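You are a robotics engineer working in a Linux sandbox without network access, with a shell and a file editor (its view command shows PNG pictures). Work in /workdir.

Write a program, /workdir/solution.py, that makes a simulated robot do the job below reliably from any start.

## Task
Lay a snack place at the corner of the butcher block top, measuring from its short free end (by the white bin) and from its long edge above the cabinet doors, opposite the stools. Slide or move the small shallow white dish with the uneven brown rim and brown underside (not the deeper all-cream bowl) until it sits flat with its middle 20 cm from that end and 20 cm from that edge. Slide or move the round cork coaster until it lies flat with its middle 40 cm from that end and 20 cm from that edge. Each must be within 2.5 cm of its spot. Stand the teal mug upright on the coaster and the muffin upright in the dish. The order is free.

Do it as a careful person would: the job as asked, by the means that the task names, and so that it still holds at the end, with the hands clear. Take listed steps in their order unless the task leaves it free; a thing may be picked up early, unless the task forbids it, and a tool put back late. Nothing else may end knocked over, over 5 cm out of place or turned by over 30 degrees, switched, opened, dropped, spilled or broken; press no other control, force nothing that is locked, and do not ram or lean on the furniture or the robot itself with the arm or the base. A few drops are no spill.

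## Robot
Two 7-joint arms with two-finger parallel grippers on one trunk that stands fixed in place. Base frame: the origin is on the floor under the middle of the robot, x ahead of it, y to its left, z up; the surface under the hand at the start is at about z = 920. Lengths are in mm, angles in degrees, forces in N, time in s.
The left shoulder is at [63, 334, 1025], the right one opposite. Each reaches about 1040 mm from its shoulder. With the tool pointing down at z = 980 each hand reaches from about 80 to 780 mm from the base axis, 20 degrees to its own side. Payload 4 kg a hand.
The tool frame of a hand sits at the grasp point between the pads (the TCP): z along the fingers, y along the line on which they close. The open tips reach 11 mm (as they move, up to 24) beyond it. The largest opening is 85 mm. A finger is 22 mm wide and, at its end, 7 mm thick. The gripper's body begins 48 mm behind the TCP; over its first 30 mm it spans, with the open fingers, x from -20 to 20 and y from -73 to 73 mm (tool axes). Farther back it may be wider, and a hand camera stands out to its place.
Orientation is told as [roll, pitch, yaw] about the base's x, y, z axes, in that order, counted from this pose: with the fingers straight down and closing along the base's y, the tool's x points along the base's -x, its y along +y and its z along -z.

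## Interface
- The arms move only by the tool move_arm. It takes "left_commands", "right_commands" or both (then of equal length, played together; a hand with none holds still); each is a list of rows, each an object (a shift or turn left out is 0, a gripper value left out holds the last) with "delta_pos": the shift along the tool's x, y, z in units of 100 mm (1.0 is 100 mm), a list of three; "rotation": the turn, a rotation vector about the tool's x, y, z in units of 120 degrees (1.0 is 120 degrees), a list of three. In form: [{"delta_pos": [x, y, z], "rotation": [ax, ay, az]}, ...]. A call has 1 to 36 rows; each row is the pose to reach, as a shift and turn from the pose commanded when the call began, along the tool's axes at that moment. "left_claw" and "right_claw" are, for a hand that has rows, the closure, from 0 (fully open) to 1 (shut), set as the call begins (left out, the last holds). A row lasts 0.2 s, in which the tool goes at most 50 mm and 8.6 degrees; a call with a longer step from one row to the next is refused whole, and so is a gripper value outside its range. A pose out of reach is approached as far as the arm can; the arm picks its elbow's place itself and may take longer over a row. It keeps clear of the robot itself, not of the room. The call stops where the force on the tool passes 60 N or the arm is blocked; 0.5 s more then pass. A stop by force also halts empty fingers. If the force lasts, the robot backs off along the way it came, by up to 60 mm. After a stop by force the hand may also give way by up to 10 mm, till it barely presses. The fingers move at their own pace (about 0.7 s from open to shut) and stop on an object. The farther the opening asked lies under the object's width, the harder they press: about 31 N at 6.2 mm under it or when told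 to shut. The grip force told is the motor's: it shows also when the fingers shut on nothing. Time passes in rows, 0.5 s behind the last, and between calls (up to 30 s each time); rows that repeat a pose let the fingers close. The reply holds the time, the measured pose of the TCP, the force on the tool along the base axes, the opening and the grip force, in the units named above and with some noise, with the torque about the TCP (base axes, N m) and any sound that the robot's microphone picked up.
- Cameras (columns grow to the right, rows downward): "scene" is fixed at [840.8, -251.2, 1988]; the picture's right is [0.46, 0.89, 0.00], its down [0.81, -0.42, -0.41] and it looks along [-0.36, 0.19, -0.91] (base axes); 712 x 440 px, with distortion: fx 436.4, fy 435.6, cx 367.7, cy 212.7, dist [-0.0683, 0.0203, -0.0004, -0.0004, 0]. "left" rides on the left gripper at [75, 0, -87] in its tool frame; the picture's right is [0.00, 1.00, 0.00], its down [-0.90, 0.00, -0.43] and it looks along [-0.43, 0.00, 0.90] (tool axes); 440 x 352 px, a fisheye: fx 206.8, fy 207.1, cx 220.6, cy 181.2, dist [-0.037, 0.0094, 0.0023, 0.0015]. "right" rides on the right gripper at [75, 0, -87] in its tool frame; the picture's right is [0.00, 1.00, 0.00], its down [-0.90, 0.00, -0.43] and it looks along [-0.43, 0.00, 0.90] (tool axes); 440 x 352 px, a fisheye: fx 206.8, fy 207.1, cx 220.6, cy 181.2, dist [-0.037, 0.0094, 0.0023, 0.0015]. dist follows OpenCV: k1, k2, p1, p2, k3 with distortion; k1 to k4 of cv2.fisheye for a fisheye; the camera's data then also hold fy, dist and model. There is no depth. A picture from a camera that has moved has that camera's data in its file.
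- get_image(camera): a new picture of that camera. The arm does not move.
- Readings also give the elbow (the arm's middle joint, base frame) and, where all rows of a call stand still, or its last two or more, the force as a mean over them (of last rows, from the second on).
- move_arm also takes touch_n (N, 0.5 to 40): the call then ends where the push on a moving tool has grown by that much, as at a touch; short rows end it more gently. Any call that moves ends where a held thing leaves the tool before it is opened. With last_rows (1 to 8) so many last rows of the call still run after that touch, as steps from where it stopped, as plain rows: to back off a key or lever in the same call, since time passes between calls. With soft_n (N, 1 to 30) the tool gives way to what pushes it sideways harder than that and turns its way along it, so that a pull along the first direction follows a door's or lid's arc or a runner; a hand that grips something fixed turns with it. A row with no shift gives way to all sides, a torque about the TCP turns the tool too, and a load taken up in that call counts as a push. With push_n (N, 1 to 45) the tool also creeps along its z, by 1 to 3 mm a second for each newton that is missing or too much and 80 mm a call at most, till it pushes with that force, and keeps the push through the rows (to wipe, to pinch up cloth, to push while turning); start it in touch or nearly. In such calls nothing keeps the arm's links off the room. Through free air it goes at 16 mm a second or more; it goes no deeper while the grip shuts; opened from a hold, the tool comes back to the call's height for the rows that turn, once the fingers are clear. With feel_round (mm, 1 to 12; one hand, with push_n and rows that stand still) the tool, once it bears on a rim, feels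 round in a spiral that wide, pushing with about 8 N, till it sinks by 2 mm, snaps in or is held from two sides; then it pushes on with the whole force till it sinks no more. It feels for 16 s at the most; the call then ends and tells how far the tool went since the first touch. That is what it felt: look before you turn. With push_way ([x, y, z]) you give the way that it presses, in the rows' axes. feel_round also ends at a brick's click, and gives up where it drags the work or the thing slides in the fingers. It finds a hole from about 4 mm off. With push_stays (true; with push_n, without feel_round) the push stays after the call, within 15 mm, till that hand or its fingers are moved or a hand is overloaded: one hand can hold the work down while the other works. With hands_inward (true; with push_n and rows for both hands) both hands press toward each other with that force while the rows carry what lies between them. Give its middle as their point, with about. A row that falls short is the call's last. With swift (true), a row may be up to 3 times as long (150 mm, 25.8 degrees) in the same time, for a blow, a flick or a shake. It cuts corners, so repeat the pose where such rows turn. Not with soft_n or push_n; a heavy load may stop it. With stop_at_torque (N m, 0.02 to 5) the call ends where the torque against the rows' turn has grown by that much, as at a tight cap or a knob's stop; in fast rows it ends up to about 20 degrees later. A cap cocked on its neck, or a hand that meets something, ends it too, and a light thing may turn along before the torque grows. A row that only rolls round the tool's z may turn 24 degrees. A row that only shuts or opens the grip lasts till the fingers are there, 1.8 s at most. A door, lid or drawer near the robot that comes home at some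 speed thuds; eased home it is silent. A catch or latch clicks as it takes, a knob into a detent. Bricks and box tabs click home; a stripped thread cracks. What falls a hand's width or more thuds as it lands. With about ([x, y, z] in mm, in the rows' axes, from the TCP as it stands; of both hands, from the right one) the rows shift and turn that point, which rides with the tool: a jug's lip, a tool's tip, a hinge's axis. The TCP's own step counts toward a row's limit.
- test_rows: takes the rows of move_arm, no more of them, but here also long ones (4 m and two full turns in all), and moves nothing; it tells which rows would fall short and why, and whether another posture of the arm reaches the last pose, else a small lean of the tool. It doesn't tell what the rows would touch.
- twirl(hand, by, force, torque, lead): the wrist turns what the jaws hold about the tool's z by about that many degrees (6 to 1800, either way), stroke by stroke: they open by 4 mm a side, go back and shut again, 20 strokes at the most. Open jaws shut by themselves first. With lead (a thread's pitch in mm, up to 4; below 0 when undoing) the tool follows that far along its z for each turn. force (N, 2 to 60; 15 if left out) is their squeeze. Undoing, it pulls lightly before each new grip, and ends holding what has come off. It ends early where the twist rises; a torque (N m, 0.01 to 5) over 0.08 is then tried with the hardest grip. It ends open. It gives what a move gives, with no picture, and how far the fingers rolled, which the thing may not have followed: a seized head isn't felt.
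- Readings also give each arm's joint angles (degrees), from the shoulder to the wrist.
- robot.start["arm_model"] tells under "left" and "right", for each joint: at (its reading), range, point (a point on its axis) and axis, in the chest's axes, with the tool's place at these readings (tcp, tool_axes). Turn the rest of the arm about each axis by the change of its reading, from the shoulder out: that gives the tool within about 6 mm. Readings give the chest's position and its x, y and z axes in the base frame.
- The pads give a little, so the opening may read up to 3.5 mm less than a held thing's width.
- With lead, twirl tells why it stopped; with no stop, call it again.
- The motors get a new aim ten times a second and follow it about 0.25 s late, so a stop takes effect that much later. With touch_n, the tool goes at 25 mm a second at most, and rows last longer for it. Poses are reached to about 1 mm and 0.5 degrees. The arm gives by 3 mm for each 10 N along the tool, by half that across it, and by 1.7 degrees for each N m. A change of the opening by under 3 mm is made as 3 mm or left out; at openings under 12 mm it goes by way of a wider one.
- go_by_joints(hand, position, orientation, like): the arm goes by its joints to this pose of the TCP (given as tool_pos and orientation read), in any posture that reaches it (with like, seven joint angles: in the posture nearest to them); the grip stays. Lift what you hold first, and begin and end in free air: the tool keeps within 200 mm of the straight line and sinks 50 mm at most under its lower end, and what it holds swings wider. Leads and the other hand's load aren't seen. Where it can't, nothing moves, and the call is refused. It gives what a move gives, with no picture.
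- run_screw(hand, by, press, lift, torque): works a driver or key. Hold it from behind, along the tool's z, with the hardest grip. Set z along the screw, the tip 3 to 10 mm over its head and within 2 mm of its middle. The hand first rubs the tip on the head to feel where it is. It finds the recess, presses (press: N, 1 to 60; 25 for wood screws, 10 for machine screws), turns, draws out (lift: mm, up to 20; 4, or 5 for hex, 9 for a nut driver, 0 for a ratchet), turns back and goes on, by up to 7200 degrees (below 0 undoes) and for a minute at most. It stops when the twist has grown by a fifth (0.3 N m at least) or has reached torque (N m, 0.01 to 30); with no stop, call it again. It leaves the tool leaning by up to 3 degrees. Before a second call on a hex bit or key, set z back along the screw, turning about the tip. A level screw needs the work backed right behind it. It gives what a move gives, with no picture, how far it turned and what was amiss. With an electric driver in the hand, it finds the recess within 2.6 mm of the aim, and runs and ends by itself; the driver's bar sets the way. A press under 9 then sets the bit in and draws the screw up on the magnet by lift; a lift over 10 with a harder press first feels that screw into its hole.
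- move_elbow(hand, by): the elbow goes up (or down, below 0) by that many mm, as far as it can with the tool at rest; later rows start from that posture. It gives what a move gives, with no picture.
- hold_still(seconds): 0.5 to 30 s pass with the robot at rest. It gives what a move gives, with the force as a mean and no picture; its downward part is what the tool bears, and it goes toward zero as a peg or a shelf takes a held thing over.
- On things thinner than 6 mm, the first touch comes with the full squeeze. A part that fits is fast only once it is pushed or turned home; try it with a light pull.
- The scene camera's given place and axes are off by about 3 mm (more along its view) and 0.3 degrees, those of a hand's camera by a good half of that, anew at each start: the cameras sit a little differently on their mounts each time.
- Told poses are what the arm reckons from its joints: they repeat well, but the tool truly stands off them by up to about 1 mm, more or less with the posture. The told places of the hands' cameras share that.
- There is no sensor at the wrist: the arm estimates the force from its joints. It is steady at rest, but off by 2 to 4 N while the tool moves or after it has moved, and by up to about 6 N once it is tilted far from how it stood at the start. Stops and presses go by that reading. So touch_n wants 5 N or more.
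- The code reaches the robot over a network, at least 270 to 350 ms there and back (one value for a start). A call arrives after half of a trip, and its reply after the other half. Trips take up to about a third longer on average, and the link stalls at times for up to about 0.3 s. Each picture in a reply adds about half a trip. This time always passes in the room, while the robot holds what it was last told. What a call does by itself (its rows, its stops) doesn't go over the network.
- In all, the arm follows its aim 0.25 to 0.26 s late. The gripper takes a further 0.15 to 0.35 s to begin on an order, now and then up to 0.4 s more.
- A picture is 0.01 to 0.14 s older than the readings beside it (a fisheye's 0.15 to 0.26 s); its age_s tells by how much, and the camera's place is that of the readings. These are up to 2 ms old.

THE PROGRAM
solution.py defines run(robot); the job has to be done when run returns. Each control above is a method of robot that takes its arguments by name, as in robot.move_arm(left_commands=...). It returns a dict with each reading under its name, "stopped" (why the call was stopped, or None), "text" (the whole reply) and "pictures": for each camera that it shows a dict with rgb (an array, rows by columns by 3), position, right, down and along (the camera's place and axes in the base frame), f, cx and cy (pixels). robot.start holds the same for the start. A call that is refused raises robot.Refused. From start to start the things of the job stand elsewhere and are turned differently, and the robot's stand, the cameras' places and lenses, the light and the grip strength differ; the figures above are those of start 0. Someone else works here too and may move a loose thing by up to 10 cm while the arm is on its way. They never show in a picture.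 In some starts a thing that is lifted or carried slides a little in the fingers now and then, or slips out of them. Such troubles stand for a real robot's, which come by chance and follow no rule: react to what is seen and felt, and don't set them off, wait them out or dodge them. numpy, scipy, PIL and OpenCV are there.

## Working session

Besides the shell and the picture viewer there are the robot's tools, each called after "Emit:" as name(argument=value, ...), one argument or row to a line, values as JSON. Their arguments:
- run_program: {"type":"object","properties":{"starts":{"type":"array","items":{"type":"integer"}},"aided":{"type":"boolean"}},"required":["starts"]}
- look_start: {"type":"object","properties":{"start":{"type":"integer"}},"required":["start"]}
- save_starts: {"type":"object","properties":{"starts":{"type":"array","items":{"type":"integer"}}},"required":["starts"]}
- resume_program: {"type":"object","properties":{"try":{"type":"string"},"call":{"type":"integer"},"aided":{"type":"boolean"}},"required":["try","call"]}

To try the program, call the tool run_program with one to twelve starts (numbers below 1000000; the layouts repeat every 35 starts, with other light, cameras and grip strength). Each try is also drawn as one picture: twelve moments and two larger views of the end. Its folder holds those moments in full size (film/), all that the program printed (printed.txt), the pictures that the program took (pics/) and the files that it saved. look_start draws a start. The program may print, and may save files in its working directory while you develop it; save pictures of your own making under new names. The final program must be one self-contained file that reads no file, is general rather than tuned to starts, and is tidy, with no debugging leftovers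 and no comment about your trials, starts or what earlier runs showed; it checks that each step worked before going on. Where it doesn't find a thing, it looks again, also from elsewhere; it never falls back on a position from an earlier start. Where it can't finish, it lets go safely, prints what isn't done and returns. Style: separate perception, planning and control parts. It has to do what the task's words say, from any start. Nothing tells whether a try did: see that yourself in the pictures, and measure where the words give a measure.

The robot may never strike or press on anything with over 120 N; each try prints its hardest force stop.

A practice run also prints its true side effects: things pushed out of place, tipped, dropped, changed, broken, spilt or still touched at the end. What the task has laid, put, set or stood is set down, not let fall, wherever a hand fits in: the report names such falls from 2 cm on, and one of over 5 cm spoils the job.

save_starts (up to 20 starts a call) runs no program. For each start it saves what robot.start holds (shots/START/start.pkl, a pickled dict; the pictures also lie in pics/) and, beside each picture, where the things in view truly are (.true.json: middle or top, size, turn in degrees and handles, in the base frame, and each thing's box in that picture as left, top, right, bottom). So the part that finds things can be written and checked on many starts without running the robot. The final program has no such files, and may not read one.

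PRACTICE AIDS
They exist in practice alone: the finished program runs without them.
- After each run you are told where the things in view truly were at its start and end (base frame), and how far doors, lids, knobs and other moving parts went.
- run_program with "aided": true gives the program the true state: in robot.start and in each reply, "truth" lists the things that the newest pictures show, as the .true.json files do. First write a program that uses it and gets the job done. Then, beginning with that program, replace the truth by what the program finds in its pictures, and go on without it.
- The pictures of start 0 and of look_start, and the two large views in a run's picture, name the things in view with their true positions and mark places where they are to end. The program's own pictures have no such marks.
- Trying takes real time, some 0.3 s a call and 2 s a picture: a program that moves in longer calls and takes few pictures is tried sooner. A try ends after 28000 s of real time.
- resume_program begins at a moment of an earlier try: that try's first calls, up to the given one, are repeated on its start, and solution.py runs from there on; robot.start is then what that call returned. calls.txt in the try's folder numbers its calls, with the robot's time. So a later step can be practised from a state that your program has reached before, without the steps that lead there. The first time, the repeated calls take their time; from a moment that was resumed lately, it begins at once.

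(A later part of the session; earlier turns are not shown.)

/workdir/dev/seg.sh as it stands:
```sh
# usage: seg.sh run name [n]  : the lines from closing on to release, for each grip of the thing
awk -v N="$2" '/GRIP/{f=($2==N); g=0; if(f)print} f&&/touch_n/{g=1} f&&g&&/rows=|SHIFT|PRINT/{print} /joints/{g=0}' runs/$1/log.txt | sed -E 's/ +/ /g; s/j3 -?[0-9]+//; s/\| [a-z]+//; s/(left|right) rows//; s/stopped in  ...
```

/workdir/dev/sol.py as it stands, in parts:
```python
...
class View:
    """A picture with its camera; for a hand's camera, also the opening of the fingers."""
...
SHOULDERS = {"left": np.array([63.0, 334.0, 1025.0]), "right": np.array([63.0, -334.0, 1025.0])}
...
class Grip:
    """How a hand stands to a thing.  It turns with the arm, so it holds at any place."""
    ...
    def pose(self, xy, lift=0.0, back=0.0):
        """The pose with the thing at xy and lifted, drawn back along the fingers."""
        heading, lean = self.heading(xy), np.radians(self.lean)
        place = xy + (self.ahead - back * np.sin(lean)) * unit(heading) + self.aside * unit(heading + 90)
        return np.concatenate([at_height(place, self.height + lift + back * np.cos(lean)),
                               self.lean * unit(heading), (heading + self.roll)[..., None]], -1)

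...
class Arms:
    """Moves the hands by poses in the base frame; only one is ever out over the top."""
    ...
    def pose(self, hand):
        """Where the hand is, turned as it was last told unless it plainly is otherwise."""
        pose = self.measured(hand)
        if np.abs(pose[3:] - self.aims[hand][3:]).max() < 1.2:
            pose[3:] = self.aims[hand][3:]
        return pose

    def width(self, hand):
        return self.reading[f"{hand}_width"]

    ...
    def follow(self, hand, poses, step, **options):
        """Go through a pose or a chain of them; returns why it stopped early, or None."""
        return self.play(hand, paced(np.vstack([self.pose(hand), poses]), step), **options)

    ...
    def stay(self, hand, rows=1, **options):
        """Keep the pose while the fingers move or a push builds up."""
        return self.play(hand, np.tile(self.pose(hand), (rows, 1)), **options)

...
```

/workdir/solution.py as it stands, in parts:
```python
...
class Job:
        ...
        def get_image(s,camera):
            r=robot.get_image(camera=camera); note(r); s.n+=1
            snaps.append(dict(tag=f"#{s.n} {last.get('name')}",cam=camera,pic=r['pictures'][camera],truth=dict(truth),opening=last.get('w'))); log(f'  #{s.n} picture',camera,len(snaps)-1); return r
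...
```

View /workdir/runs/027_start102/film.png

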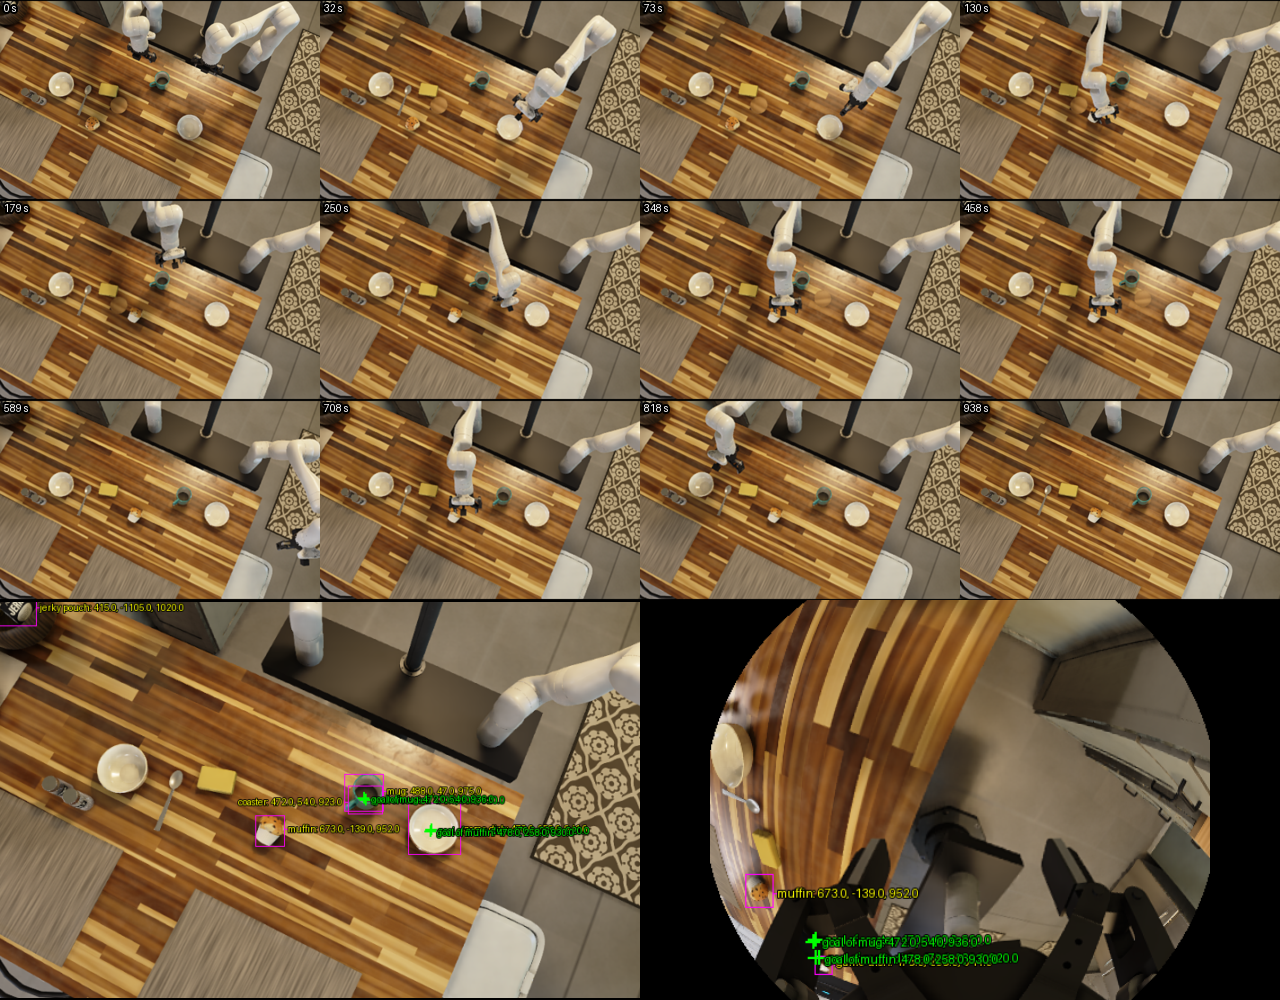

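```bash
cd /workdir && bash dev/seg.sh 027_start102 muffin 30; echo; bash dev/seg.sh 027_start130 muffin 80
```

```text
GRIP muffin [ 816.3 -320.5] [479.4 258.7] ('right', 24, 20, 180.0, 0.0, 67.2) rel 339
 #57 t=120.0 =8 {'touch_n': 8} [817.0, -320.7, 971.0] F [1.1, 0.8, 2.2] w 85.2 0.2   [ 815. -318.] z957.0 tilt0 yaw-2.0 
 #58 t=121.4 =1 {'c': 0.21} [816.8, -321.0, 973.6] F [0.2, 1.1, 3.0] w 68.8 5.1   [ 817. -320.] z957.0 tilt0 yaw-2.0 
 #59 t=122.6 =2 {} [816.8, -321.0, 973.5] F [0.5, 0.9, 2.8] w 68.8 4.8   [ 817. -320.] z957.0 tilt0 yaw-2.0 
 #61 t=125.4 =8 {} [816.0, -320.8, 1011.5] F [2.1, 0.1, -0.7] w 68.4 2.8   [ 816. -320.] z995.0 tilt0 yaw-2.0 
SHIFT 1.0
 #63 t=129.9 =29 {} [666.3, -62.1, 1013.9] F [2.2, 0.9, 1.7] w 67.2 0.0   [ 673. -139.] z952.0 tilt76 yaw61.0 STOP  17 (right hand): the held thing left the tool; th
SHIFT inf
SHIFT inf
 #66 t=132.2 =1 {'c': 0.0} [666.2, -61.9, 1013.9] F [1.9, 1.0, 1.4] w 85.2 0.1   [ 673. -139.] z952.0 tilt76 yaw61.0 
 #67 t=133.9 =5 {} [645.1, -82.8, 1080.7] F [2.1, 1.4, 0.3] w 85.2 0.0   [ 673. -139.] z952.0 tilt76 yaw61.0 
PRINT Looking afresh: the muffin slipped out of the fingers.
GRIP muffin [ 698.1 -481.7] [479.4 258.7] ('right', 24, -50, 180.0, 0.0, 66.5) rel False

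GRIP muffin [726.1 12.9] [528.2 354.1] ('left', 18, 20, 180.0, 0.0, 67.8) rel 162
GRIP muffin [710.1 -48.1] [528.2 354.1] ('left', 24, 30, 180.0, 0.0, 67.8) rel 157
 #72 t=148.5 =8 {'touch_n': 8} [709.8, -49.0, 970.4] F [-0.3, 2.2, -0.2] w 85.3 0.1   [709. -47.] z957.0 tilt0 yaw154.0 
 #73 t=149.9 =1 {'c': 0.2} [709.6, -49.1, 972.8] F [-1.4, 2.3, 3.1] w 70.4 5.2   [710. -49.] z957.0 tilt0 yaw154.0 
 #74 t=151.1 =2 {} [709.7, -49.1, 972.5] F [-1.1, 2.3, 2.4] w 70.0 4.6   [710. -49.] z957.0 tilt0 yaw154.0 
 #76 t=154.0 =8 {} [710.3, -49.0, 1011.9] F [-0.6, 0.9, -1.7] w 69.7 2.8   [710. -49.] z997.0 tilt0 yaw154.0 
SHIFT 0.6
 #78 t=158.4 =16 {} [590.0, 217.1, 1014.1] F [0.2, 0.6, -2.0] w 69.7 2.6   [588. 217.] z996.0 tilt12 yaw172.0 
SHIFT inf
SHIFT inf
 #81 t=161.4 =6 {} [590.6, 216.7, 979.4] F [0.6, 0.3, -1.2] w 69.7 2.6   [589. 216.] z961.0 tilt12 yaw172.0 
 #82 t=162.8 =1 {'c': 0.0} [590.6, 216.6, 979.6] F [0.4, 0.4, -0.7] w 85.3 0.0   [582. 212.] z957.0 tilt0 yaw173.0 
 #83 t=165.0 =7 {} [547.3, 203.1, 1080.5] F [0.2, 1.1, -1.1] w 85.3 0.1   [582. 212.] z957.0 tilt0 yaw173.0 
PRINT Looking afresh: the muffin shifted in the fingers.
GRIP muffin [583.1 209.9] [528.2 354.1] ('left', 12, -70, 180.0, 0.0, 65.0) rel 259
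 #98 t=194.3 =8 {'touch_n': 8} [581.8, 208.6, 970.4] F [0.0, 1.5, -0.6] w 85.3 0.1   [582. 212.] z957.0 tilt0 yaw173.0 
 #99 t=196.0 =1 {'c': 0.24} [581.9, 209.0, 971.9] F [-0.4, 2.5, 1.7] w 66.6 3.6   [581. 212.] z957.0 tilt0 yaw173.0 
 #100 t=197.2 =2 {} [581.9, 209.2, 970.9] F [0.5, 2.2, 1.2] w 66.6 2.9   [581. 212.] z958.0 tilt0 yaw173.0 
 #102 t=199.9 =8 {} [581.8, 208.8, 1013.8] F [-0.1, 0.9, -0.6] w 65.3 0.1   [599. 212.] z959.0 tilt4 yaw170.0 STOP  8 (left hand): the held thing left the tool; the 
SHIFT inf
SHIFT inf
 #105 t=202.3 =1 {'c': 0.0} [581.8, 208.9, 1013.7] F [0.1, 0.9, -0.8] w 85.3 0.0   [596. 212.] z957.0 tilt0 yaw170.0 
 #106 t=203.9 =4 {} [579.9, 223.2, 1079.6] F [0.1, 1.0, -0.6] w 85.3 0.1   [596. 212.] z957.0 tilt0 yaw170.0 
PRINT Looking afresh: the muffin slipped out of the fingers.
GRIP muffin [597.1 209.9] [528.2 354.1] ('left', 12, -70, 180.0, 0.0, 65.0) rel 255
 #121 t=233.2 =8 {'touch_n': 8} [596.2, 208.9, 969.7] F [-0.7, 1.2, -0.3] w 85.3 0.1   [596. 212.] z957.0 tilt0 yaw170.0 
 #122 t=234.6 =1 {'c': 0.24} [596.2, 209.1, 972.3] F [-0.7, 1.3, 2.3] w 66.6 4.1   [596. 212.] z957.0 tilt0 yaw170.0 
 #123 t=235.8 =2 {} [596.3, 209.1, 971.3] F [0.1, 1.0, 1.5] w 66.6 3.0   [596. 212.] z957.0 tilt0 yaw170.0 
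 #124 t=237.0 =2 {} [596.3, 209.1, 971.3] F [0.1, 0.9, 1.2] w 66.6 3.1   [596. 212.] z958.0 tilt0 yaw170.0 
 #126 t=239.9 =8 {} [595.7, 209.0, 1013.4] F [0.2, 1.2, -1.7] w 66.3 2.0   [595. 212.] z1000.0 tilt0 yaw170.0 
SHIFT 0.5
 #128 t=241.4 =1 {} [590.2, 221.2, 1013.9] F [0.5, 1.3, -1.5] w 66.3 2.4   [590. 224.] z1000.0 tilt0 yaw171.0 
SHIFT 0.1
 #131 t=243.7 =1 {} [590.6, 221.3, 1020.9] F [-0.1, 1.3, -2.0] w 66.3 2.2   [590. 224.] z1007.0 tilt0 yaw171.0 
SHIFT 0.2
 #133 t=246.6 =8 {} [528.3, 354.3, 1019.6] F [-0.5, 1.8, -1.1] w 66.3 2.2   [527. 357.] z1006.0 tilt0 yaw-175.0 
SHIFT 0.3
 #135 t=249.5 =8 {} [529.3, 354.9, 978.2] F [2.3, 2.0, 3.4] w 66.6 3.7   [528. 357.] z965.0 tilt0 yaw-175.0 
 #136 t=250.8 =1 {'c': 0.0} [528.0, 354.4, 976.8] F [1.0, 1.8, -0.2] w 85.3 0.1   [527. 357.] z964.0 tilt0 yaw-175.0 
 #137 t=252.9 =6 {} [519.0, 374.8, 1080.4] F [0.2, 2.1, -0.4] w 85.3 0.0   [527. 357.] z964.0 tilt0 yaw-175.0 
```

```bash
cd /workdir && for s in 2 100 101 103 104 120 121 122 123 125; do echo == $s; bash dev/seg.sh 027_start$s muffin 30 | cut -c1-150; done | head -190
```

```text
== 2
GRIP muffin [807.5 3.5] [477.5 359.5] ('left', 36, -30, 180.0, 0.0, 65.0) rel 258
 #55 t=115.7 =8 {'touch_n': 8} [808.0, 4.2, 969.6] F [-0.5, -1.7, 0.3] w 85.3 0.1   [806. 4.] z957.0 tilt0 yaw-156.0 
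 #56 t=117.6 =1 {'c': 0.24} [807.7, 4.5, 972.2] F [-1.8, 0.3, 1.6] w 64.1 3.3   [808. 4.] z957.0 tilt0 yaw-156.0 
 #57 t=118.8 =2 {} [807.7, 4.5, 972.1] F [-1.7, 0.3, 1.6] w 64.1 3.9   [808. 4.] z957.0 tilt0 yaw-156.0 
 #59 t=121.8 =8 {} [807.1, 4.3, 1011.8] F [0.1, -1.1, 0.3] w 63.5 3.0   [807. 4.] z997.0 tilt0 yaw-156.0 
SHIFT 0.4
 #61 t=126.8 =18 {} [583.5, 245.1, 1013.7] F [-0.9, -0.4, 0.2] w 63.5 2.9   [584. 245.] z999.0 tilt0 yaw-142.0 
SHIFT 1.1
 #64 t=129.2 =1 {} [583.8, 246.2, 1020.3] F [-1.0, -1.8, -1.8] w 63.5 3.1   [584. 246.] z1006.0 tilt0 yaw-142.0 
SHIFT 1.1
 #66 t=132.3 =9 {} [477.8, 358.9, 1019.8] F [-0.3, -1.4, 0.2] w 63.5 2.3   [478. 358.] z1005.0 tilt0 yaw-128.0 
SHIFT 0.3
 #68 t=135.2 =8 {} [477.7, 358.6, 979.2] F [-0.7, -1.0, 3.5] w 64.1 3.6   [478. 358.] z964.0 tilt0 yaw-128.0 
 #69 t=136.7 =1 {'c': 0.0} [477.9, 359.6, 977.0] F [0.3, -1.6, 1.6] w 85.3 0.2   [478. 358.] z964.0 tilt0 yaw-128.0 
 #70 t=139.1 =8 {} [410.3, 392.9, 1080.7] F [0.0, -0.6, -1.0] w 85.3 0.0   [478. 358.] z964.0 tilt0 yaw-128.0 
== 100
GRIP muffin [756.5 148.5] [473.5 311.5] ('left', 24, -40, 180.0, 0.0, 65.0) rel 255
 #63 t=141.4 =8 {'touch_n': 8} [755.7, 147.8, 970.2] F [1.3, 0.6, 2.3] w 85.1 0.1   [754. 148.] z957.0 tilt0 yaw-159.0 
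 #64 t=142.9 =1 {'c': 0.24} [755.7, 148.3, 971.5] F [0.7, 0.9, 3.6] w 66.5 2.8   [755. 148.] z957.0 tilt0 yaw-159.0 
 #65 t=144.1 =2 {} [755.5, 148.1, 970.4] F [1.7, 0.8, 3.2] w 66.5 2.8   [755. 148.] z957.0 tilt0 yaw-159.0 
 #67 t=147.0 =8 {} [755.8, 146.9, 1013.4] F [0.1, -0.3, -0.8] w 66.5 2.1   [755. 147.] z1000.0 tilt0 yaw-159.0 
SHIFT 0.1
 #69 t=150.3 =10 {} [598.7, 238.7, 1014.3] F [0.8, -1.3, -0.2] w 66.5 2.0   [598. 239.] z1001.0 tilt0 yaw-155.0 
SHIFT 0.8
 #72 t=152.4 =1 {} [600.3, 237.4, 1020.1] F [0.2, -1.1, -1.1] w 66.0 1.7   [600. 238.] z1007.0 tilt0 yaw-154.0 
SHIFT 0.7
 #74 t=155.4 =8 {} [473.2, 312.1, 1019.5] F [1.4, -1.5, -0.1] w 66.5 1.3   [472. 312.] z1007.0 tilt0 yaw-147.0 
SHIFT 0.1
 #76 t=158.3 =8 {} [473.0, 312.0, 977.0] F [0.2, 0.3, 0.6] w 66.0 2.2   [472. 312.] z965.0 tilt0 yaw-147.0 
 #77 t=159.9 =1 {'c': 0.0} [473.1, 312.1, 977.2] F [0.3, 0.2, 1.2] w 84.9 0.1   [473. 312.] z964.0 tilt0 yaw-147.0 
 #78 t=162.1 =7 {} [439.6, 343.4, 1080.2] F [0.4, -0.3, 0.8] w 84.9 0.2   [473. 312.] z964.0 tilt0 yaw-147.0 
== 101
GRIP muffin [677.7 -45.5] [478.9 309.7] ('left', 18, -30, 180.0, 0.0, 65.0) rel 254
GRIP muffin [628.7 -17.5] [478.9 309.7] ('left', 12, -30, 180.0, 0.0, 65.0) rel 258
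 #74 t=158.2 =8 {'touch_n': 8} [629.7, -21.1, 969.7] F [1.5, 0.3, 2.3] w 85.2 0.0   [630. -21.] z957.0 tilt0 yaw-165.0 
 #75 t=159.9 =1 {'c': 0.24} [629.3, -21.8, 971.5] F [0.7, 0.2, 3.4] w 66.0 3.0   [629. -22.] z957.0 tilt0 yaw-165.0 
 #76 t=161.1 =2 {} [629.4, -21.8, 970.6] F [1.3, -0.1, 3.0] w 66.0 3.3   [629. -22.] z957.0 tilt0 yaw-165.0 
 #78 t=164.2 =8 {} [629.6, -21.1, 1013.5] F [0.2, 0.1, 0.6] w 66.0 2.1   [629. -21.] z1000.0 tilt0 yaw-165.0 
SHIFT 0.5
 #80 t=168.0 =12 {} [539.4, 175.8, 1014.0] F [1.4, 0.8, 0.3] w 66.0 1.7   [539. 176.] z1001.0 tilt0 yaw-151.0 
SHIFT 0.4
 #83 t=170.4 =1 {} [540.9, 175.8, 1020.5] F [1.7, -0.3, -0.3] w 66.0 1.3   [540. 176.] z1007.0 tilt0 yaw-151.0 
SHIFT 0.5
 #85 t=173.4 =8 {} [478.4, 310.1, 1019.3] F [2.2, -0.5, 0.4] w 66.0 1.6   [478. 310.] z1006.0 tilt0 yaw-136.0 
SHIFT 0.2
 #87 t=176.4 =8 {} [478.9, 309.1, 977.5] F [1.4, 0.1, 1.2] w 66.0 1.7   [478. 309.] z965.0 tilt0 yaw-136.0 
 #88 t=178.1 =1 {'c': 0.0} [478.8, 309.1, 977.5] F [0.9, 0.2, 0.9] w 85.2 0.1   [478. 309.] z964.0 tilt0 yaw-136.0 
 #89 t=180.2 =6 {} [460.3, 321.3, 1079.6] F [0.6, 0.1, -0.2] w 85.2 0.1   [478. 309.] z964.0 tilt0 yaw-136.0 
== 103
GRIP muffin [794.8 -55.1] [420.8 209.9] ('right', 30, -10, 180.0, 0.0, 65.0) rel 261
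 #72 t=149.8 =8 {'touch_n': 8} [793.9, -56.2, 970.1] F [2.2, -1.0, 0.4] w 85.1 0.1   [791. -57.] z957.0 tilt0 yaw-90.0 
 #73 t=151.4 =1 {'c': 0.24} [793.9, -56.2, 971.3] F [1.0, -0.8, 2.0] w 66.0 3.2   [791. -56.] z957.0 tilt0 yaw-89.0 
 #74 t=152.6 =2 {} [793.7, -55.9, 970.0] F [1.1, -0.8, 1.3] w 66.0 1.6   [791. -56.] z957.0 tilt0 yaw-89.0 
 #75 t=153.8 =2 {} [793.7, -55.9, 970.0] F [0.9, -0.8, 0.8] w 66.0 2.2   [791. -56.] z958.0 tilt0 yaw-89.0 
 #77 t=156.7 =8 {} [793.8, -55.7, 1013.4] F [0.2, 0.7, -3.4] w 66.0 1.9   [792. -55.] z1000.0 tilt4 yaw-89.0 
SHIFT 2.7
 #79 t=161.4 =17 {} [541.6, 123.2, 1015.0] F [2.1, -1.8, 0.0] w 66.0 1.0   [540. 123.] z1002.0 tilt4 yaw-66.0 
SHIFT 4.3
SHIFT 3.7
 #83 t=164.0 =1 {} [541.7, 123.7, 1020.1] F [0.9, -1.8, 0.5] w 66.0 1.4   [540. 123.] z1007.0 tilt4 yaw-66.0 
SHIFT 3.0
 #85 t=166.9 =8 {} [421.1, 210.0, 1019.8] F [2.1, 0.3, -0.5] w 66.0 2.0   [420. 210.] z1005.0 tilt9 yaw-54.0 
SHIFT 7.8
 #87 t=169.6 =7 {} [421.1, 210.0, 983.8] F [3.2, 0.8, 0.3] w 66.0 1.5   [420. 210.] z969.0 tilt9 yaw-54.0 
 #88 t=171.0 =1 {'c': 0.0} [421.1, 209.9, 985.0] F [2.7, -0.4, 1.0] w 85.1 0.0   [423. 216.] z964.0 tilt0 yaw-51.0 
 #89 t=173.2 =7 {} [383.2, 169.4, 1080.2] F [2.1, 0.4, 0.0] w 85.1 0.1   [423. 216.] z964.0 tilt0 yaw-51.0 
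== 104
GRIP muffin [686.7 -70.5] [479.7 210.5] ('left', 18, 10, 180.0, 0.0, 67.2) rel 343
 #57 t=126.1 =8 {'touch_n': 8} [688.7, -72.2, 969.7] F [-2.0, 1.2, 2.7] w 85.2 0.1   [687. -73.] z957.0 tilt0 yaw-41.0 
 #58 t=127.6 =1 {'c': 0.21} [688.4, -72.3, 972.9] F [-0.6, 0.1, 3.2] w 68.8 4.2   [688. -72.] z957.0 tilt0 yaw-40.0 
 #59 t=128.8 =2 {} [688.4, -72.3, 972.8] F [-0.7, 0.1, 3.0] w 68.8 4.0   [688. -72.] z957.0 tilt0 yaw-40.0 
 #61 t=131.8 =8 {} [689.4, -72.9, 1012.1] F [-0.1, 0.5, -2.3] w 68.4 3.1   [689. -73.] z997.0 tilt0 yaw-40.0 
SHIFT 0.3
 #63 t=135.6 =12 {} [567.5, 92.5, 1013.2] F [-1.1, -1.1, -1.4] w 68.4 3.1   [567. 93.] z997.0 tilt1 yaw-31.0 
SHIFT 1.5
 #66 t=138.0 =1 {} [566.9, 91.1, 1019.6] F [-0.7, 0.0, -2.9] w 68.4 3.2   [567. 92.] z1002.0 tilt3 yaw-30.0 
SHIFT 2.5
 #68 t=141.0 =8 {} [480.0, 210.8, 1020.2] F [-0.3, -1.0, -0.2] w 68.4 2.8   [480. 211.] z1003.0 tilt3 yaw-20.0 
SHIFT 2.4
 #70 t=144.0 =8 {} [479.7, 211.0, 981.8] F [-2.3, 1.0, 3.9] w 68.8 4.4   [479. 211.] z965.0 tilt2 yaw-20.0 
 #71 t=145.4 =1 {'c': 0.0} [479.9, 210.3, 979.8] F [-1.6, 0.7, 2.1] w 85.2 0.1   [479. 213.] z964.0 tilt0 yaw-20.0 
 #72 t=147.6 =6 {} [447.4, 214.4, 1080.2] F [-1.3, 0.2, -1.1] w 85.2 0.1   [479. 213.] z964.0 tilt0 yaw-20.0 
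== 120
GRIP muffin [780.6 -21.5] [427.8 259.7] ('left', 30, 0, 180.0, 0.0, 67.8) rel 154
 #57 t=120.1 =8 {'touch_n': 8} [781.0, -22.2, 969.6] F [1.3, 0.9, -0.1] w 85.2 0.1   [779. -21.] z957.0 tilt0 yaw128.0 
 #58 t=121.8 =1 {'c': 0.2} [780.7, -22.4, 971.9] F [1.4, -0.2, 3.5] w 69.6 4.1   [780. -22.] z957.0 tilt0 yaw128.0 
 #59 t=123.0 =2 {} [780.7, -22.4, 971.9] F [1.4, -0.2, 3.5] w 69.6 4.3   [780. -22.] z957.0 tilt0 yaw128.0 
 #61 t=125.8 =8 {} [780.6, -22.3, 1012.4] F [1.5, -0.2, -2.1] w 69.6 3.9   [780. -22.] z998.0 tilt0 yaw128.0 
SHIFT 0.7
 #63 t=130.5 =17 {} [543.3, 167.0, 1013.8] F [0.5, -0.6, -2.8] w 69.6 4.0   [543. 167.] z999.0 tilt0 yaw135.0 
SHIFT 0.6
 #66 t=132.7 =1 {} [543.1, 166.9, 1019.6] F [1.9, 0.1, -1.1] w 69.6 3.5   [542. 167.] z1005.0 tilt0 yaw135.0 
SHIFT 0.5
 #68 t=135.5 =8 {} [427.4, 260.2, 1020.0] F [0.2, 1.0, -1.3] w 69.6 3.2   [427. 260.] z1006.0 tilt0 yaw143.0 
SHIFT 0.3
 #70 t=138.3 =8 {} [428.1, 259.6, 978.5] F [0.6, -1.9, 2.8] w 69.6 4.1   [427. 260.] z964.0 tilt0 yaw143.0 
 #71 t=139.7 =1 {'c': 0.0} [427.5, 259.8, 977.3] F [1.8, 1.0, -1.4] w 85.2 0.1   [428. 260.] z964.0 tilt0 yaw143.0 
 #72 t=141.9 =7 {} [369.5, 272.0, 1080.5] F [0.8, -1.2, -1.2] w 85.2 0.0   [428. 260.] z964.0 tilt0 yaw143.0 
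== 121
GRIP muffin [843.6 63.5] [474.8 311.7] ('right', 42, 0, 180.0, 0.0, 64.6) rel 81
 #70 t=146.0 =8 {'touch_n': 8} [843.8, 64.5, 969.8] F [-0.8, -1.7, 1.5] w 85.3 0.0   [844. 63.] z957.0 tilt0 yaw106.0 
 #71 t=149.5 =1 {'c': 0.24} [843.1, 63.9, 968.4] F [-0.5, -1.0, 1.6] w 65.9 2.2   [845. 65.] z958.0 tilt0 yaw107.0 STOP  1 (right hand): the held thin
 #72 t=150.8 =2 {} [843.1, 63.9, 968.4] F [-0.5, -0.8, 1.7] w 65.7 1.9   [845. 65.] z958.0 tilt0 yaw107.0 
 #74 t=153.8 =8 {} [843.5, 64.1, 1014.3] F [-0.1, -0.4, -2.8] w 65.7 2.1   [845. 65.] z1003.0 tilt0 yaw107.0 
SHIFT 0.1
 #76 t=158.6 =17 {} [597.8, 231.3, 1014.5] F [0.9, -1.9, 1.4] w 65.7 1.8   [599. 233.] z1003.0 tilt0 yaw127.0 
SHIFT 0.3
 #78 t=160.3 =1 {} [596.7, 230.1, 1019.8] F [-0.8, -0.9, -0.1] w 65.7 1.7   [598. 232.] z1009.0 tilt0 yaw127.0 
SHIFT 0.2
 #80 t=163.5 =8 {} [474.8, 311.7, 1020.3] F [0.1, -1.2, -0.7] w 65.7 1.4   [476. 313.] z1009.0 tilt0 yaw138.0 
SHIFT 0.5
 #82 t=166.5 =8 {} [475.6, 312.0, 977.4] F [-0.7, -1.1, 1.4] w 65.7 1.7   [476. 314.] z966.0 tilt0 yaw138.0 
 #83 t=167.9 =1 {'c': 0.0} [475.7, 312.0, 977.8] F [-0.7, -1.2, 2.3] w 85.3 0.3   [477. 313.] z964.0 tilt0 yaw138.0 
 #84 t=170.4 =8 {} [425.8, 234.1, 1079.7] F [-1.4, 0.5, -2.0] w 85.3 0.1   [477. 313.] z964.0 tilt0 yaw138.0 
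== 122
GRIP muffin [ 822.5 -311.5] [478.5 162.5] ('right', 24, 20, 180.0, 0.0, 67.8) rel 158
 #55 t=125.1 =8 {'touch_n': 8} [824.3, -312.7, 970.5] F [-1.2, -0.2, 0.0] w 85.2 0.1   [ 824. -312.] z957.0 tilt0 yaw-180.0 
 #56 t=127.4 =1 {'c': 0.2} [824.0, -313.0, 971.7] F [-0.7, 0.1, 2.4] w 68.0 4.5   [ 826. -312.] z957.0 tilt0 yaw-179.0 
 #57 t=128.7 =2 {} [824.0, -313.0, 971.7] F [-0.4, 0.3, 2.3] w 68.0 4.8   [ 826. -312.] z957.0 tilt0 yaw-179.0 
 #59 t=131.8 =8 {} [823.2, -312.7, 1012.9] F [-0.4, -0.3, -2.1] w 68.0 3.7   [ 825. -312.] z999.0 tilt0 yaw-179.0 
SHIFT 0.5
 #61 t=138.0 =24 {} [566.1, 41.8, 1013.3] F [0.6, -1.5, -1.5] w 68.0 4.4   [567. 43.] z999.0 tilt0 yaw-144.0 
SHIFT 0.5
 #63 t=139.9 =1 {} [567.0, 40.7, 1020.9] F [0.0, 0.2, -1.8] w 68.0 3.9   [568. 42.] z1007.0 tilt0 yaw-144.0 
SHIFT 0.6
 #65 t=143.2 =9 {} [478.7, 162.5, 1019.7] F [0.3, -0.4, -2.3] w 68.0 3.9   [479. 164.] z1006.0 tilt0 yaw-130.0 
SHIFT 0.8
 #67 t=146.2 =8 {} [478.7, 162.6, 978.5] F [-0.4, 0.5, 1.1] w 68.0 3.9   [479. 164.] z965.0 tilt0 yaw-130.0 
 #68 t=147.7 =1 {'c': 0.0} [478.2, 162.7, 977.5] F [-0.1, -0.6, 0.1] w 85.2 0.2   [479. 164.] z964.0 tilt0 yaw-130.0 
 #69 t=150.2 =7 {} [462.8, 119.5, 1080.8] F [-0.4, 0.2, -0.5] w 85.2 0.1   [479. 164.] z964.0 tilt0 yaw-130.0 
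== 123
GRIP muffin [ 809.5 -203.5] [477.5 206.5] ('right', 24, 20, 180.0, 0.0, 67.2) rel 334
 #57 t=120.6 =8 {'touch_n': 8} [809.3, -205.1, 969.7] F [0.8, -1.5, -1.0] w 85.1 0.1   [ 812. -205.] z957.0 tilt0 yaw2.0 
 #58 t=122.0 =1 {'c': 0.21} [809.3, -205.7, 972.4] F [-0.7, -1.3, 1.8] w 69.1 6.0   [ 812. -203.] z957.0 tilt0 yaw2.0 
 #59 t=123.2 =2 {} [809.2, -205.7, 972.4] F [-0.4, -1.3, 1.5] w 69.1 4.8   [ 812. -203.] z957.0 tilt0 yaw2.0 
 #60 t=124.5 =2 {} [809.2, -205.7, 972.5] F [-0.4, -1.3, 1.6] w 69.1 4.9   [ 812. -203.] z957.0 tilt0 yaw2.0 
 #62 t=127.3 =8 {} [809.7, -205.6, 1011.0] F [-0.5, -2.0, -2.3] w 69.1 4.1   [ 812. -203.] z996.0 tilt0 yaw2.0 
SHIFT 0.4
 #64 t=132.7 =21 {} [572.3, 88.2, 1014.6] F [0.1, -0.7, -1.9] w 69.1 4.1   [574. 92.] z999.0 tilt0 yaw32.0 
SHIFT 0.3
 #66 t=134.2 =1 {} [573.0, 88.4, 1020.2] F [-0.5, -0.8, -1.5] w 69.1 4.2   [574. 92.] z1005.0 tilt0 yaw32.0 
SHIFT 0.2
 #68 t=137.3 =9 {} [477.8, 206.7, 1019.9] F [0.1, -1.5, -2.4] w 69.1 4.1   [479. 210.] z1005.0 tilt0 yaw45.0 
SHIFT 0.6
 #70 t=140.1 =8 {} [477.9, 206.7, 979.2] F [0.4, -0.3, 0.8] w 69.1 4.5   [478. 210.] z964.0 tilt0 yaw45.0 
 #71 t=141.8 =1 {'c': 0.0} [477.7, 206.3, 977.6] F [-0.9, -0.6, -0.2] w 85.1 0.1   [478. 210.] z964.0 tilt0 yaw45.0 
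 #72 t=143.9 =7 {} [463.5, 162.6, 1080.3] F [0.5, -0.6, -2.3] w 85.1 0.1   [478. 210.] z964.0 tilt0 yaw45.0 
== 125
GRIP muffin [ 705.8 -184.6] [370.1 311.7] ('right', 18, -30, 180.0, 0.0, 64.6) rel 81
 #57 t=126.8 =8 {'touch_n': 8} [705.8, -185.9, 970.0] F [-0.7, -2.0, 1.0] w 85.3 0.1   [ 705. -186.] z957.0 tilt0 yaw63.0 
 #58 t=128.2 =1 {'c': 0.24} [705.6, -185.8, 972.2] F [-0.5, -1.5, 3.0] w 66.4 3.0   [ 706. -185.] z957.0 tilt0 yaw63.0 
 #59 t=129.5 =2 {} [705.6, -185.6, 971.0] F [0.5, -1.0, 2.6] w 65.9 2.5   [ 706. -185.] z957.0 tilt0 yaw63.0 
 #61 t=132.5 =8 {} [705.6, -187.4, 1013.7] F [-0.4, 0.8, -1.2] w 65.9 1.9   [ 706. -187.] z1000.0 tilt0 yaw63.0 
SHIFT 0.1
 #63 t=138.9 =25 {} [453.8, 188.1, 1013.7] F [-0.2, -0.3, -0.2] w 65.9 1.9   [454. 189.] z1001.0 tilt0 yaw103.0 
SHIFT 0.9
 #65 t=140.6 =1 {} [453.8, 188.2, 1020.5] F [-0.9, 0.4, -1.2] w 65.9 1.5   [454. 189.] z1007.0 tilt0 yaw103.0 
SHIFT 1.0
 #67 t=144.0 =9 {} [369.3, 311.8, 1019.3] F [-1.1, -0.6, -0.3] w 65.9 2.0   [369. 312.] z1006.0 tilt0 yaw115.0 
SHIFT 0.5
 #69 t=147.2 =8 {} [369.9, 312.1, 977.9] F [0.3, 0.0, 0.4] w 65.9 1.6   [370. 313.] z965.0 tilt0 yaw115.0 
 #70 t=148.8 =1 {'c': 0.0} [369.8, 312.1, 978.3] F [0.2, -0.1, 1.2] w 85.3 0.0   [369. 313.] z964.0 tilt0 yaw115.0 
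 #71 t=150.8 =6 {} [342.5, 293.2, 1079.3] F [0.5, -1.3, -0.9] w 85.3 0.0   [369. 313.] z964.0 tilt0 yaw115.0 
```

```bash
cd /workdir && cat dev/xlib.py; echo ------; cat dev/e10.py | head -60; echo -----; sed -n 55,68p runs/027_start102/calls.txt | cut -c1-200; ls runs/027_start102; cat dev/show.py
```

```text
import numpy as np, pickle, time
np.set_printoptions(suppress=True,linewidth=200)
from scipy.spatial.transform import Rotation as Rot
R0=np.diag([-1.,1,-1])
SH={'left':np.array([63.,334,1025]),'right':np.array([63.,-334,1025])}
def Rm(p):
    return (Rot.from_rotvec(np.radians([p[3],p[4],0]))*Rot.from_euler('z',p[5],degrees=True)).as_matrix()@R0
def az(h,pos): return np.degrees(np.arctan2(pos[1]-SH[h][1],pos[0]-SH[h][0]))
def pose_of(h,r):
    pos=np.array(r[h+'_tool_pos'],float); R=Rot.from_euler('xyz',r[h+'_orientation'],degrees=True).as_matrix()
    up=R[:,2]; ax=np.cross([0,0,1],up); n=np.linalg.norm(ax)
    v=ax/n*np.arctan2(n,up[2]) if n>1e-9 else np.zeros(3)
    Y=Rot.from_rotvec(-v).as_matrix()@R; yaw=np.degrees(np.arctan2(Y[1,0],Y[0,0]))
    a=az(h,pos); yaw=a+(yaw-a)%360
    return np.array([*pos,*np.degrees(v[:2]),yaw])
def mk(h,pos,lean=0,rel=180,laz=None):
    a=az(h,pos); la=np.radians(a if laz is None else laz)
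    return np.array([*pos,lean*np.sin(la),-lean*np.cos(la),a+rel],float)
class X:
    def __init__(s,robot):
        s.r=robot; s.last=robot.start; s.cmd={h:pose_of(h,s.last) for h in SH}; s.pics=[]; s.truth={}; s.note(s.last)
    def note(s,r):
        if 'left_tool_pos' in r: s.last=r
        t=r.get('truth')
        if t:
            for th in (t['things'] if isinstance(t,dict) and 'things' in t else t):
                if isinstance(th,dict): s.truth[th['name']]=th
    def go(s,h,tgt,step=40,rstep=7,claw=None,hold=0,**kw):
        a=s.cmd[h]; tgt=np.array(tgt,float)
        n=max(1,int(np.ceil(max(np.linalg.norm(tgt[:3]-a[:3])/step,np.linalg.norm(tgt[3:]-a[3:])/rstep))))
        ps=[a+(tgt-a)*(i+1)/n for i in range(n)]+[tgt]*hold
        while ps:
            ch,ps=ps[:36],ps[36:]; b=s.cmd[h]; Rb=Rm(b)
            rows=[{'delta_pos':(Rb.T@(p[:3]-b[:3])/100).tolist(),'rotation':(Rot.from_matrix(Rb.T@Rm(p)).as_rotvec(degrees=True)/120).tolist()} for p in ch]
            k={h+'_commands':rows,**kw}
            if claw is not None: k[h+'_claw']=claw
            r=s.r.move_arm(**k); s.note(r); s.cmd[h]=ch[-1].copy()
            if r['stopped']:
                print('STOP',r['stopped']); s.cmd[h]=pose_of(h,r); break
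        m=pose_of(h,r)
        print(f"t={r['time_s']} {h} at",m.round(1),'err',(m-tgt).round(1),'F',r[h+'_wrist_force'],'w',r[h+'_width'],r[h+'_finger_force'])
        return r
    def snap(s,cam,tag):
        r=s.r.get_image(camera=cam); s.note(r)
        s.pics.append(dict(tag=tag,cam=cam,pic={k:(np.array(v) if k=='rgb' else v) for k,v in r['pictures'][cam].items()},truth=dict(s.truth),read={k:v for k,v in r.items() if k not in('pictures','truth')}))
        return r
    def save(s): pickle.dump(s.pics,open('snaps.pkl','wb'))

def reach(h,p): return np.linalg.norm(p[:3]-Rm(p)[:,2]*309.5-SH[h])
def U(a): return np.array([np.cos(np.radians(a)),np.sin(np.radians(a)),0])

_L=open('log.txt','w')
def print(*a,end='\n'): _L.write(' '.join(map(str,a))+end); _L.flush()
------

import json
def run(robot):
    a=Arms(robot); out=open('trials.jsonl','w')
    rng=np.random.default_rng(int(abs(robot.start['left_tool_pos'][0]*1000+robot.start['right_tool_pos'][1]*77))+SEED)
    T={}
    def tr(r=None):
        t=(r or a.reading).get('truth')
        for th in ((t['things'] if isinstance(t,dict) else t) if t else []): T[th['name']]=th
        return T['muffin']
    m=tr(); xy=np.array(m['centre'][:2])
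    hand=min(SHOULDERS,key=lambda h:distance(xy,SHOULDERS[h][:2]))
    a.travel(hand,look_pose(xy,48)[1]); tr(robot.get_image(camera=hand))
    def st():
        m=tr(); return dict(w=a.width(hand),f=a.squeeze(hand),F=a.reading[hand+'_wrist_force'],p=a.reading[hand+'_tool_pos'],c=m['centre'],tilt=m['tilt'],yaw=m['yaw'],stop=(a.reading['stopped'] or '')[:70])
    g=None
    for k in range(N):
        m=tr(); xy=np.array(m['centre'][:2])
        if m['tilt']>30: print('toppled at',k); break
        if k%6==0:
            want=RELS[(k//6+int(xy[0]))%len(RELS)]; opts=[]
            for lean in range(12,61,6):
                for skew in range(-70,71,4):
                    c=Grip(hand,50,lean,skew)
                    if within_reach(hand,np.array([c.pose(xy),c.pose(xy,15),c.pose(xy,0,60)])).all():
                        opts.append(((lean/20)**2+(skewness(m['yaw']-c.heading(xy),want)/5)**2,lean,skew))
            if not opts: print('unreachable'); break
            if g is not None: a.follow(hand,g.pose(xy,0,60),30)
            first=g is None; g=Grip(hand,50,*min(opts)[1:])
            if first: a.fly(hand,g.hover(xy))
            a.follow(hand,g.pose(xy,0,60),30); m=tr(); xy=np.array(m['centre'][:2])
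        v=dict(var=str(rng.choice(VARS)),lean=g.lean,ex=float(rng.uniform(-2,2)),ey=float(rng.uniform(-2,2)),heading=float(g.heading(xy)),yaw0=m['yaw'],m0=m['centre'])
        rel=(v['yaw0']-v['heading'])%180; o=64.7 if skewness(rel,158)<20 else 62.3
        h=replace(g,ahead=v['ex'],aside=v['ey'])
        a.follow(hand,h.pose(xy,0,-4 if v['var']=='fly' else 0),14,opening=85); v['in']=st()
        if v['var']=='base': a.play(hand,h.pose(xy)[None],opening=o)
        if v['var']=='back': a.play(hand,np.array([h.pose(xy),h.pose(xy,0,3)]),opening=o)
        if v['var']=='fly': a.play(hand,np.array([h.pose(xy,z,-4) for z in (0,1.5,3,4.5,6,7.5,9)]),opening=o)
        if v['var']=='light': o+=3.5; a.play(hand,h.pose(xy)[None],opening=o)
        v['open']=o; v['shut']=st()
        a.stay(hand,2); v['shut2']=st()
        if v['var']=='fly': a.follow(hand,h.pose(xy,4,-4),5)
        a.stay(hand,opening=85); v['end']=st()
        out.write(json.dumps(v,default=float)+'\n'); out.flush()
    print(T['muffin']); a.withdraw(hand)
SEED=1; N=36; RELS=(158,78); VARS=('base','back','fly','light')
-----
55 115.8 s get_image
56 117.0 s move_arm
57 120.0 s move_arm
58 121.4 s move_arm
59 122.6 s move_arm
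60 122.9 s get_image
61 125.4 s move_arm
62 125.7 s get_image
63 129.9 s move_arm
64 130.2 s get_image
65 130.7 s get_image
66 132.2 s move_arm
67 133.9 s move_arm
68 137.2 s go_by_joints
calls.txt
film
film.png
log.txt
pics
printed.txt
snaps.pkl
solution.py
import sys,pickle,cv2,numpy as np
ims=[]
for a in sys.argv[1:]:
    run,idx=a.split(':'); S=pickle.load(open(f'runs/{run}/snaps.pkl','rb'))
    for i in idx.split(','):
        im=np.asarray(S[int(i)]['pic']['rgb']).astype(np.uint8); im=cv2.resize(im,(int(im.shape[1]*352/im.shape[0]),352))
        im=np.ascontiguousarray(im); cv2.putText(im,f'{run[4:]}:{i}',(4,16),0,.55,(255,0,255),2); ims.append(im)
rows=[[]]
for im in ims:
    if sum(x.shape[1] for x in rows[-1])+im.shape[1]>1460: rows.append([])
    rows[-1].append(im)
rows=[np.hstack(r) for r in rows]; W=max(r.shape[1] for r in rows)
cv2.imwrite('dev/s.png',np.vstack([np.pad(r,((0,0),(0,W-r.shape[1]),(0,0))) for r in rows])[...,::-1])
```

```bash
cd /workdir && cat > dev/x_head.py <<'EOF'

import json
class Xp:
    def __init__(s,robot):
        np.set_printoptions(precision=1,suppress=True,linewidth=200)
        s.robot=robot; s.a=Arms(robot); s.T={}; s.L=open('log.txt','w'); s.snaps=[]; s.tr()
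    def log(s,*x): s.L.write(' '.join(map(str,x))+'\n'); s.L.flush()
    def tr(s,r=None):
        t=(r or s.a.reading).get('truth')
        for th in ((t['things'] if isinstance(t,dict) else t) if t else []): s.T[th['name']]=th
        return s.T.get('muffin')
    def st(s,hand,tag=''):
        m=s.tr(); r=s.a.reading; p=np.array(r[hand+'_tool_pos'])
        s.log(tag,'t',r['time_s'],p,'w',r[hand+'_width'],r[hand+'_finger_force'],'F',r[hand+'_wrist_force'],'| m',m['centre'],'rel',np.array(m['centre'])-p,'tilt',m['tilt'],'yaw',m['yaw'],(r['stopped'] or '')[:70])
    def snap(s,cam,tag=''):
        r=s.robot.get_image(camera=cam); s.tr(r)
        s.snaps.append(dict(tag=tag,cam=cam,pic=r['pictures'][cam],truth=dict(s.T),opening=s.a.width(cam) if cam in SHOULDERS else None))
        import pickle; pickle.dump(s.snaps,open('snaps.pkl','wb'))
        return View(r['pictures'][cam],s.a.width(cam) if cam in SHOULDERS else None)
EOF
cat > dev/x1.py <<'EOF'
def run(robot):
    x=Xp(robot); a=x.a; h='right'; g=Grip(h,50,24,20); xy=np.array([816.3,-320.5])
    x.st(h,'start'); x.log(x.T['muffin'])
    if FIRM:
        a.stay(h,opening=73); a.stay(h,opening=FIRM); a.stay(h,2); x.st(h,'firm')
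    a.follow(h,g.pose(xy,LIFT),8); x.st(h,'lift')
    route=np.linspace(xy,[600,60],20)
    for part in np.array_split(route[1:],PARTS):
        stop=a.follow(h,g.pose(part,LIFT),STEP); x.st(h,'go')
        if stop: break
    a.stay(h,3); x.st(h,'end')
FIRM=65.8; LIFT=44; PARTS=1; STEP=26
EOF
cat dev/sol.py dev/x_head.py dev/x1.py > solution.py
```

```text
(no output)
```

Emit:
resume_program(
  try="027_start102",
  call=59,
  aided=true,
)

```text
start 102: the program ran to its end; ended at 134 s after 6 calls; force stops 0; side effects: muffin tipped; picture: runs/028_start102/film.png
truly, at the start (base frame, mm): game dish middle [605.0, 155.0, 941.0], turned 71.0 degrees; butcher block top top [780.0, -270.0, 920.0], turned 90.0 degrees; coaster middle [660.0, -250.0, 923.0], turned 90.0 degrees; mug middle [454.0, -99.0, 968.0], turned -42.0 degrees; muffin middle [815.0, -318.0, 957.0], turned -1.0 degrees; sponge middle [610.0, -340.0, 934.0]; spoon middle [721.0, -440.0, 923.0], turned 98.0 degrees
truly, at the end (base frame, mm): game dish middle [478.0, 258.0, 941.0], turned 79.0 degrees; butcher block top top [780.0, -270.0, 920.0], turned 90.0 degrees; coaster middle [660.0, -250.0, 923.0], turned 90.0 degrees; mug middle [454.0, -99.0, 968.0], turned -42.0 degrees; muffin middle [680.0, -136.0, 952.0], turned 52.0 degrees; sponge middle [610.0, -340.0, 934.0]; spoon middle [721.0, -440.0, 923.0], turned 98.0 degrees; placemat middle [1075.0, -5.0, 921.0], its own corners [[1245.0, -256.0, 922.0], [1250.0, 244.0, 922.0], [905.0, 247.0, 922.0], [900.0, -253.0, 922.0]], 100% lying open
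```

```bash
cd /workdir && cat runs/028_start102/log.txt; cat runs/028_start102/calls.txt | tail -8
```

```text
start t 122.6 [ 816.8 -320.9  973.6] w 68.8 4.7 F [0.5, 0.9, 2.8] | m [817.0, -320.0, 957.0] rel [  0.2   0.9 -16.6] tilt 0 yaw -2.0 
{'name': 'muffin', 'centre': [817.0, -320.0, 957.0], 'size': [75.0, 75.0, 75.0], 'yaw': -2.0, 'tilt': 0, 'foot_top_z': [920.0, 995.0]}
firm t 126.5 [ 816.6 -321.   971.3] w 67.2 4.3 F [1.9, 1.2, 0.2] | m [818.0, -320.0, 958.0] rel [  1.4   1.  -13.3] tilt 0 yaw -2.0 
lift t 128.9 [ 816.2 -320.6 1014.2] w 67.2 4.0 F [1.3, 0.6, -2.1] | m [818.0, -320.0, 1001.0] rel [  1.8   0.6 -13.2] tilt 0 yaw -2.0 
go t 132.7 [ 670.8  -61.1 1014.7] w 65.6 0.0 F [2.0, 0.0, 0.5] | m [680.0, -136.0, 952.0] rel [  9.2 -74.9 -62.7] tilt 76 yaw 52.0 stopped in row 16 (right hand): the held thing left the tool; the comm
end t 134.1 [ 670.7  -60.8 1014.6] w 65.6 0.1 F [2.0, -0.4, 1.0] | m [680.0, -136.0, 952.0] rel [  9.3 -75.2 -62.6] tilt 76 yaw 52.0 
58 121.4 s move_arm
59 122.6 s move_arm
60 124.0 s move_arm
61 125.3 s move_arm
62 126.5 s move_arm
63 128.9 s move_arm
64 132.7 s move_arm
65 134.1 s move_arm
```

```bash
cd /workdir && sed -i 's/^FIRM=.*/FIRM=0; LIFT=44; PARTS=1; STEP=12/' dev/x1.py && cat dev/sol.py dev/x_head.py dev/x1.py > solution.py
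```

```text
(no output)
```

Emit:
resume_program(
  try="027_start102",
  call=59,
  aided=true,
)

```text
start 102: the program ran to its end; ended at 139 s after 4 calls; force stops 0; side effects: muffin is still touched; picture: runs/029_start102/film.png
truly, at the start (base frame, mm): game dish middle [605.0, 155.0, 941.0], turned 71.0 degrees; butcher block top top [780.0, -270.0, 920.0], turned 90.0 degrees; coaster middle [660.0, -250.0, 923.0], turned 90.0 degrees; mug middle [454.0, -99.0, 968.0], turned -42.0 degrees; muffin middle [815.0, -318.0, 957.0], turned -1.0 degrees; sponge middle [610.0, -340.0, 934.0]; spoon middle [721.0, -440.0, 923.0], turned 98.0 degrees
truly, at the end (base frame, mm): game dish middle [478.0, 258.0, 941.0], turned 79.0 degrees; butcher block top top [780.0, -270.0, 920.0], turned 90.0 degrees; coaster middle [660.0, -250.0, 923.0], turned 90.0 degrees; mug middle [454.0, -99.0, 968.0], turned -42.0 degrees; muffin middle [601.0, 62.0, 997.0], turned 35.0 degrees; sponge middle [610.0, -340.0, 934.0]
```

```bash
cd /workdir && cat runs/029_start102/log.txt
```

```text
start t 122.6 [ 816.8 -320.9  973.6] w 68.8 4.7 F [0.5, 0.9, 2.8] | m [817.0, -320.0, 957.0] rel [  0.2   0.9 -16.6] tilt 0 yaw -2.0 
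{'name': 'muffin', 'centre': [817.0, -320.0, 957.0], 'size': [75.0, 75.0, 75.0], 'yaw': -2.0, 'tilt': 0, 'foot_top_z': [920.0, 995.0]}
lift t 125.0 [ 816.4 -321.4 1011.5] w 68.4 3.0 F [2.0, 1.0, -0.6] | m [817.0, -321.0, 995.0] rel [  0.6   0.4 -16.5] tilt 0 yaw -2.0 
go t 137.2 [ 601.    60.4 1014.7] w 68.4 2.7 F [2.1, 0.2, -1.0] | m [601.0, 62.0, 997.0] rel [  0.    1.6 -17.7] tilt 3 yaw 35.0 
end t 138.6 [ 600.9   60.6 1014.6] w 68.4 3.5 F [2.1, 0.2, -0.7] | m [601.0, 62.0, 997.0] rel [  0.1   1.4 -17.6] tilt 3 yaw 35.0 
```

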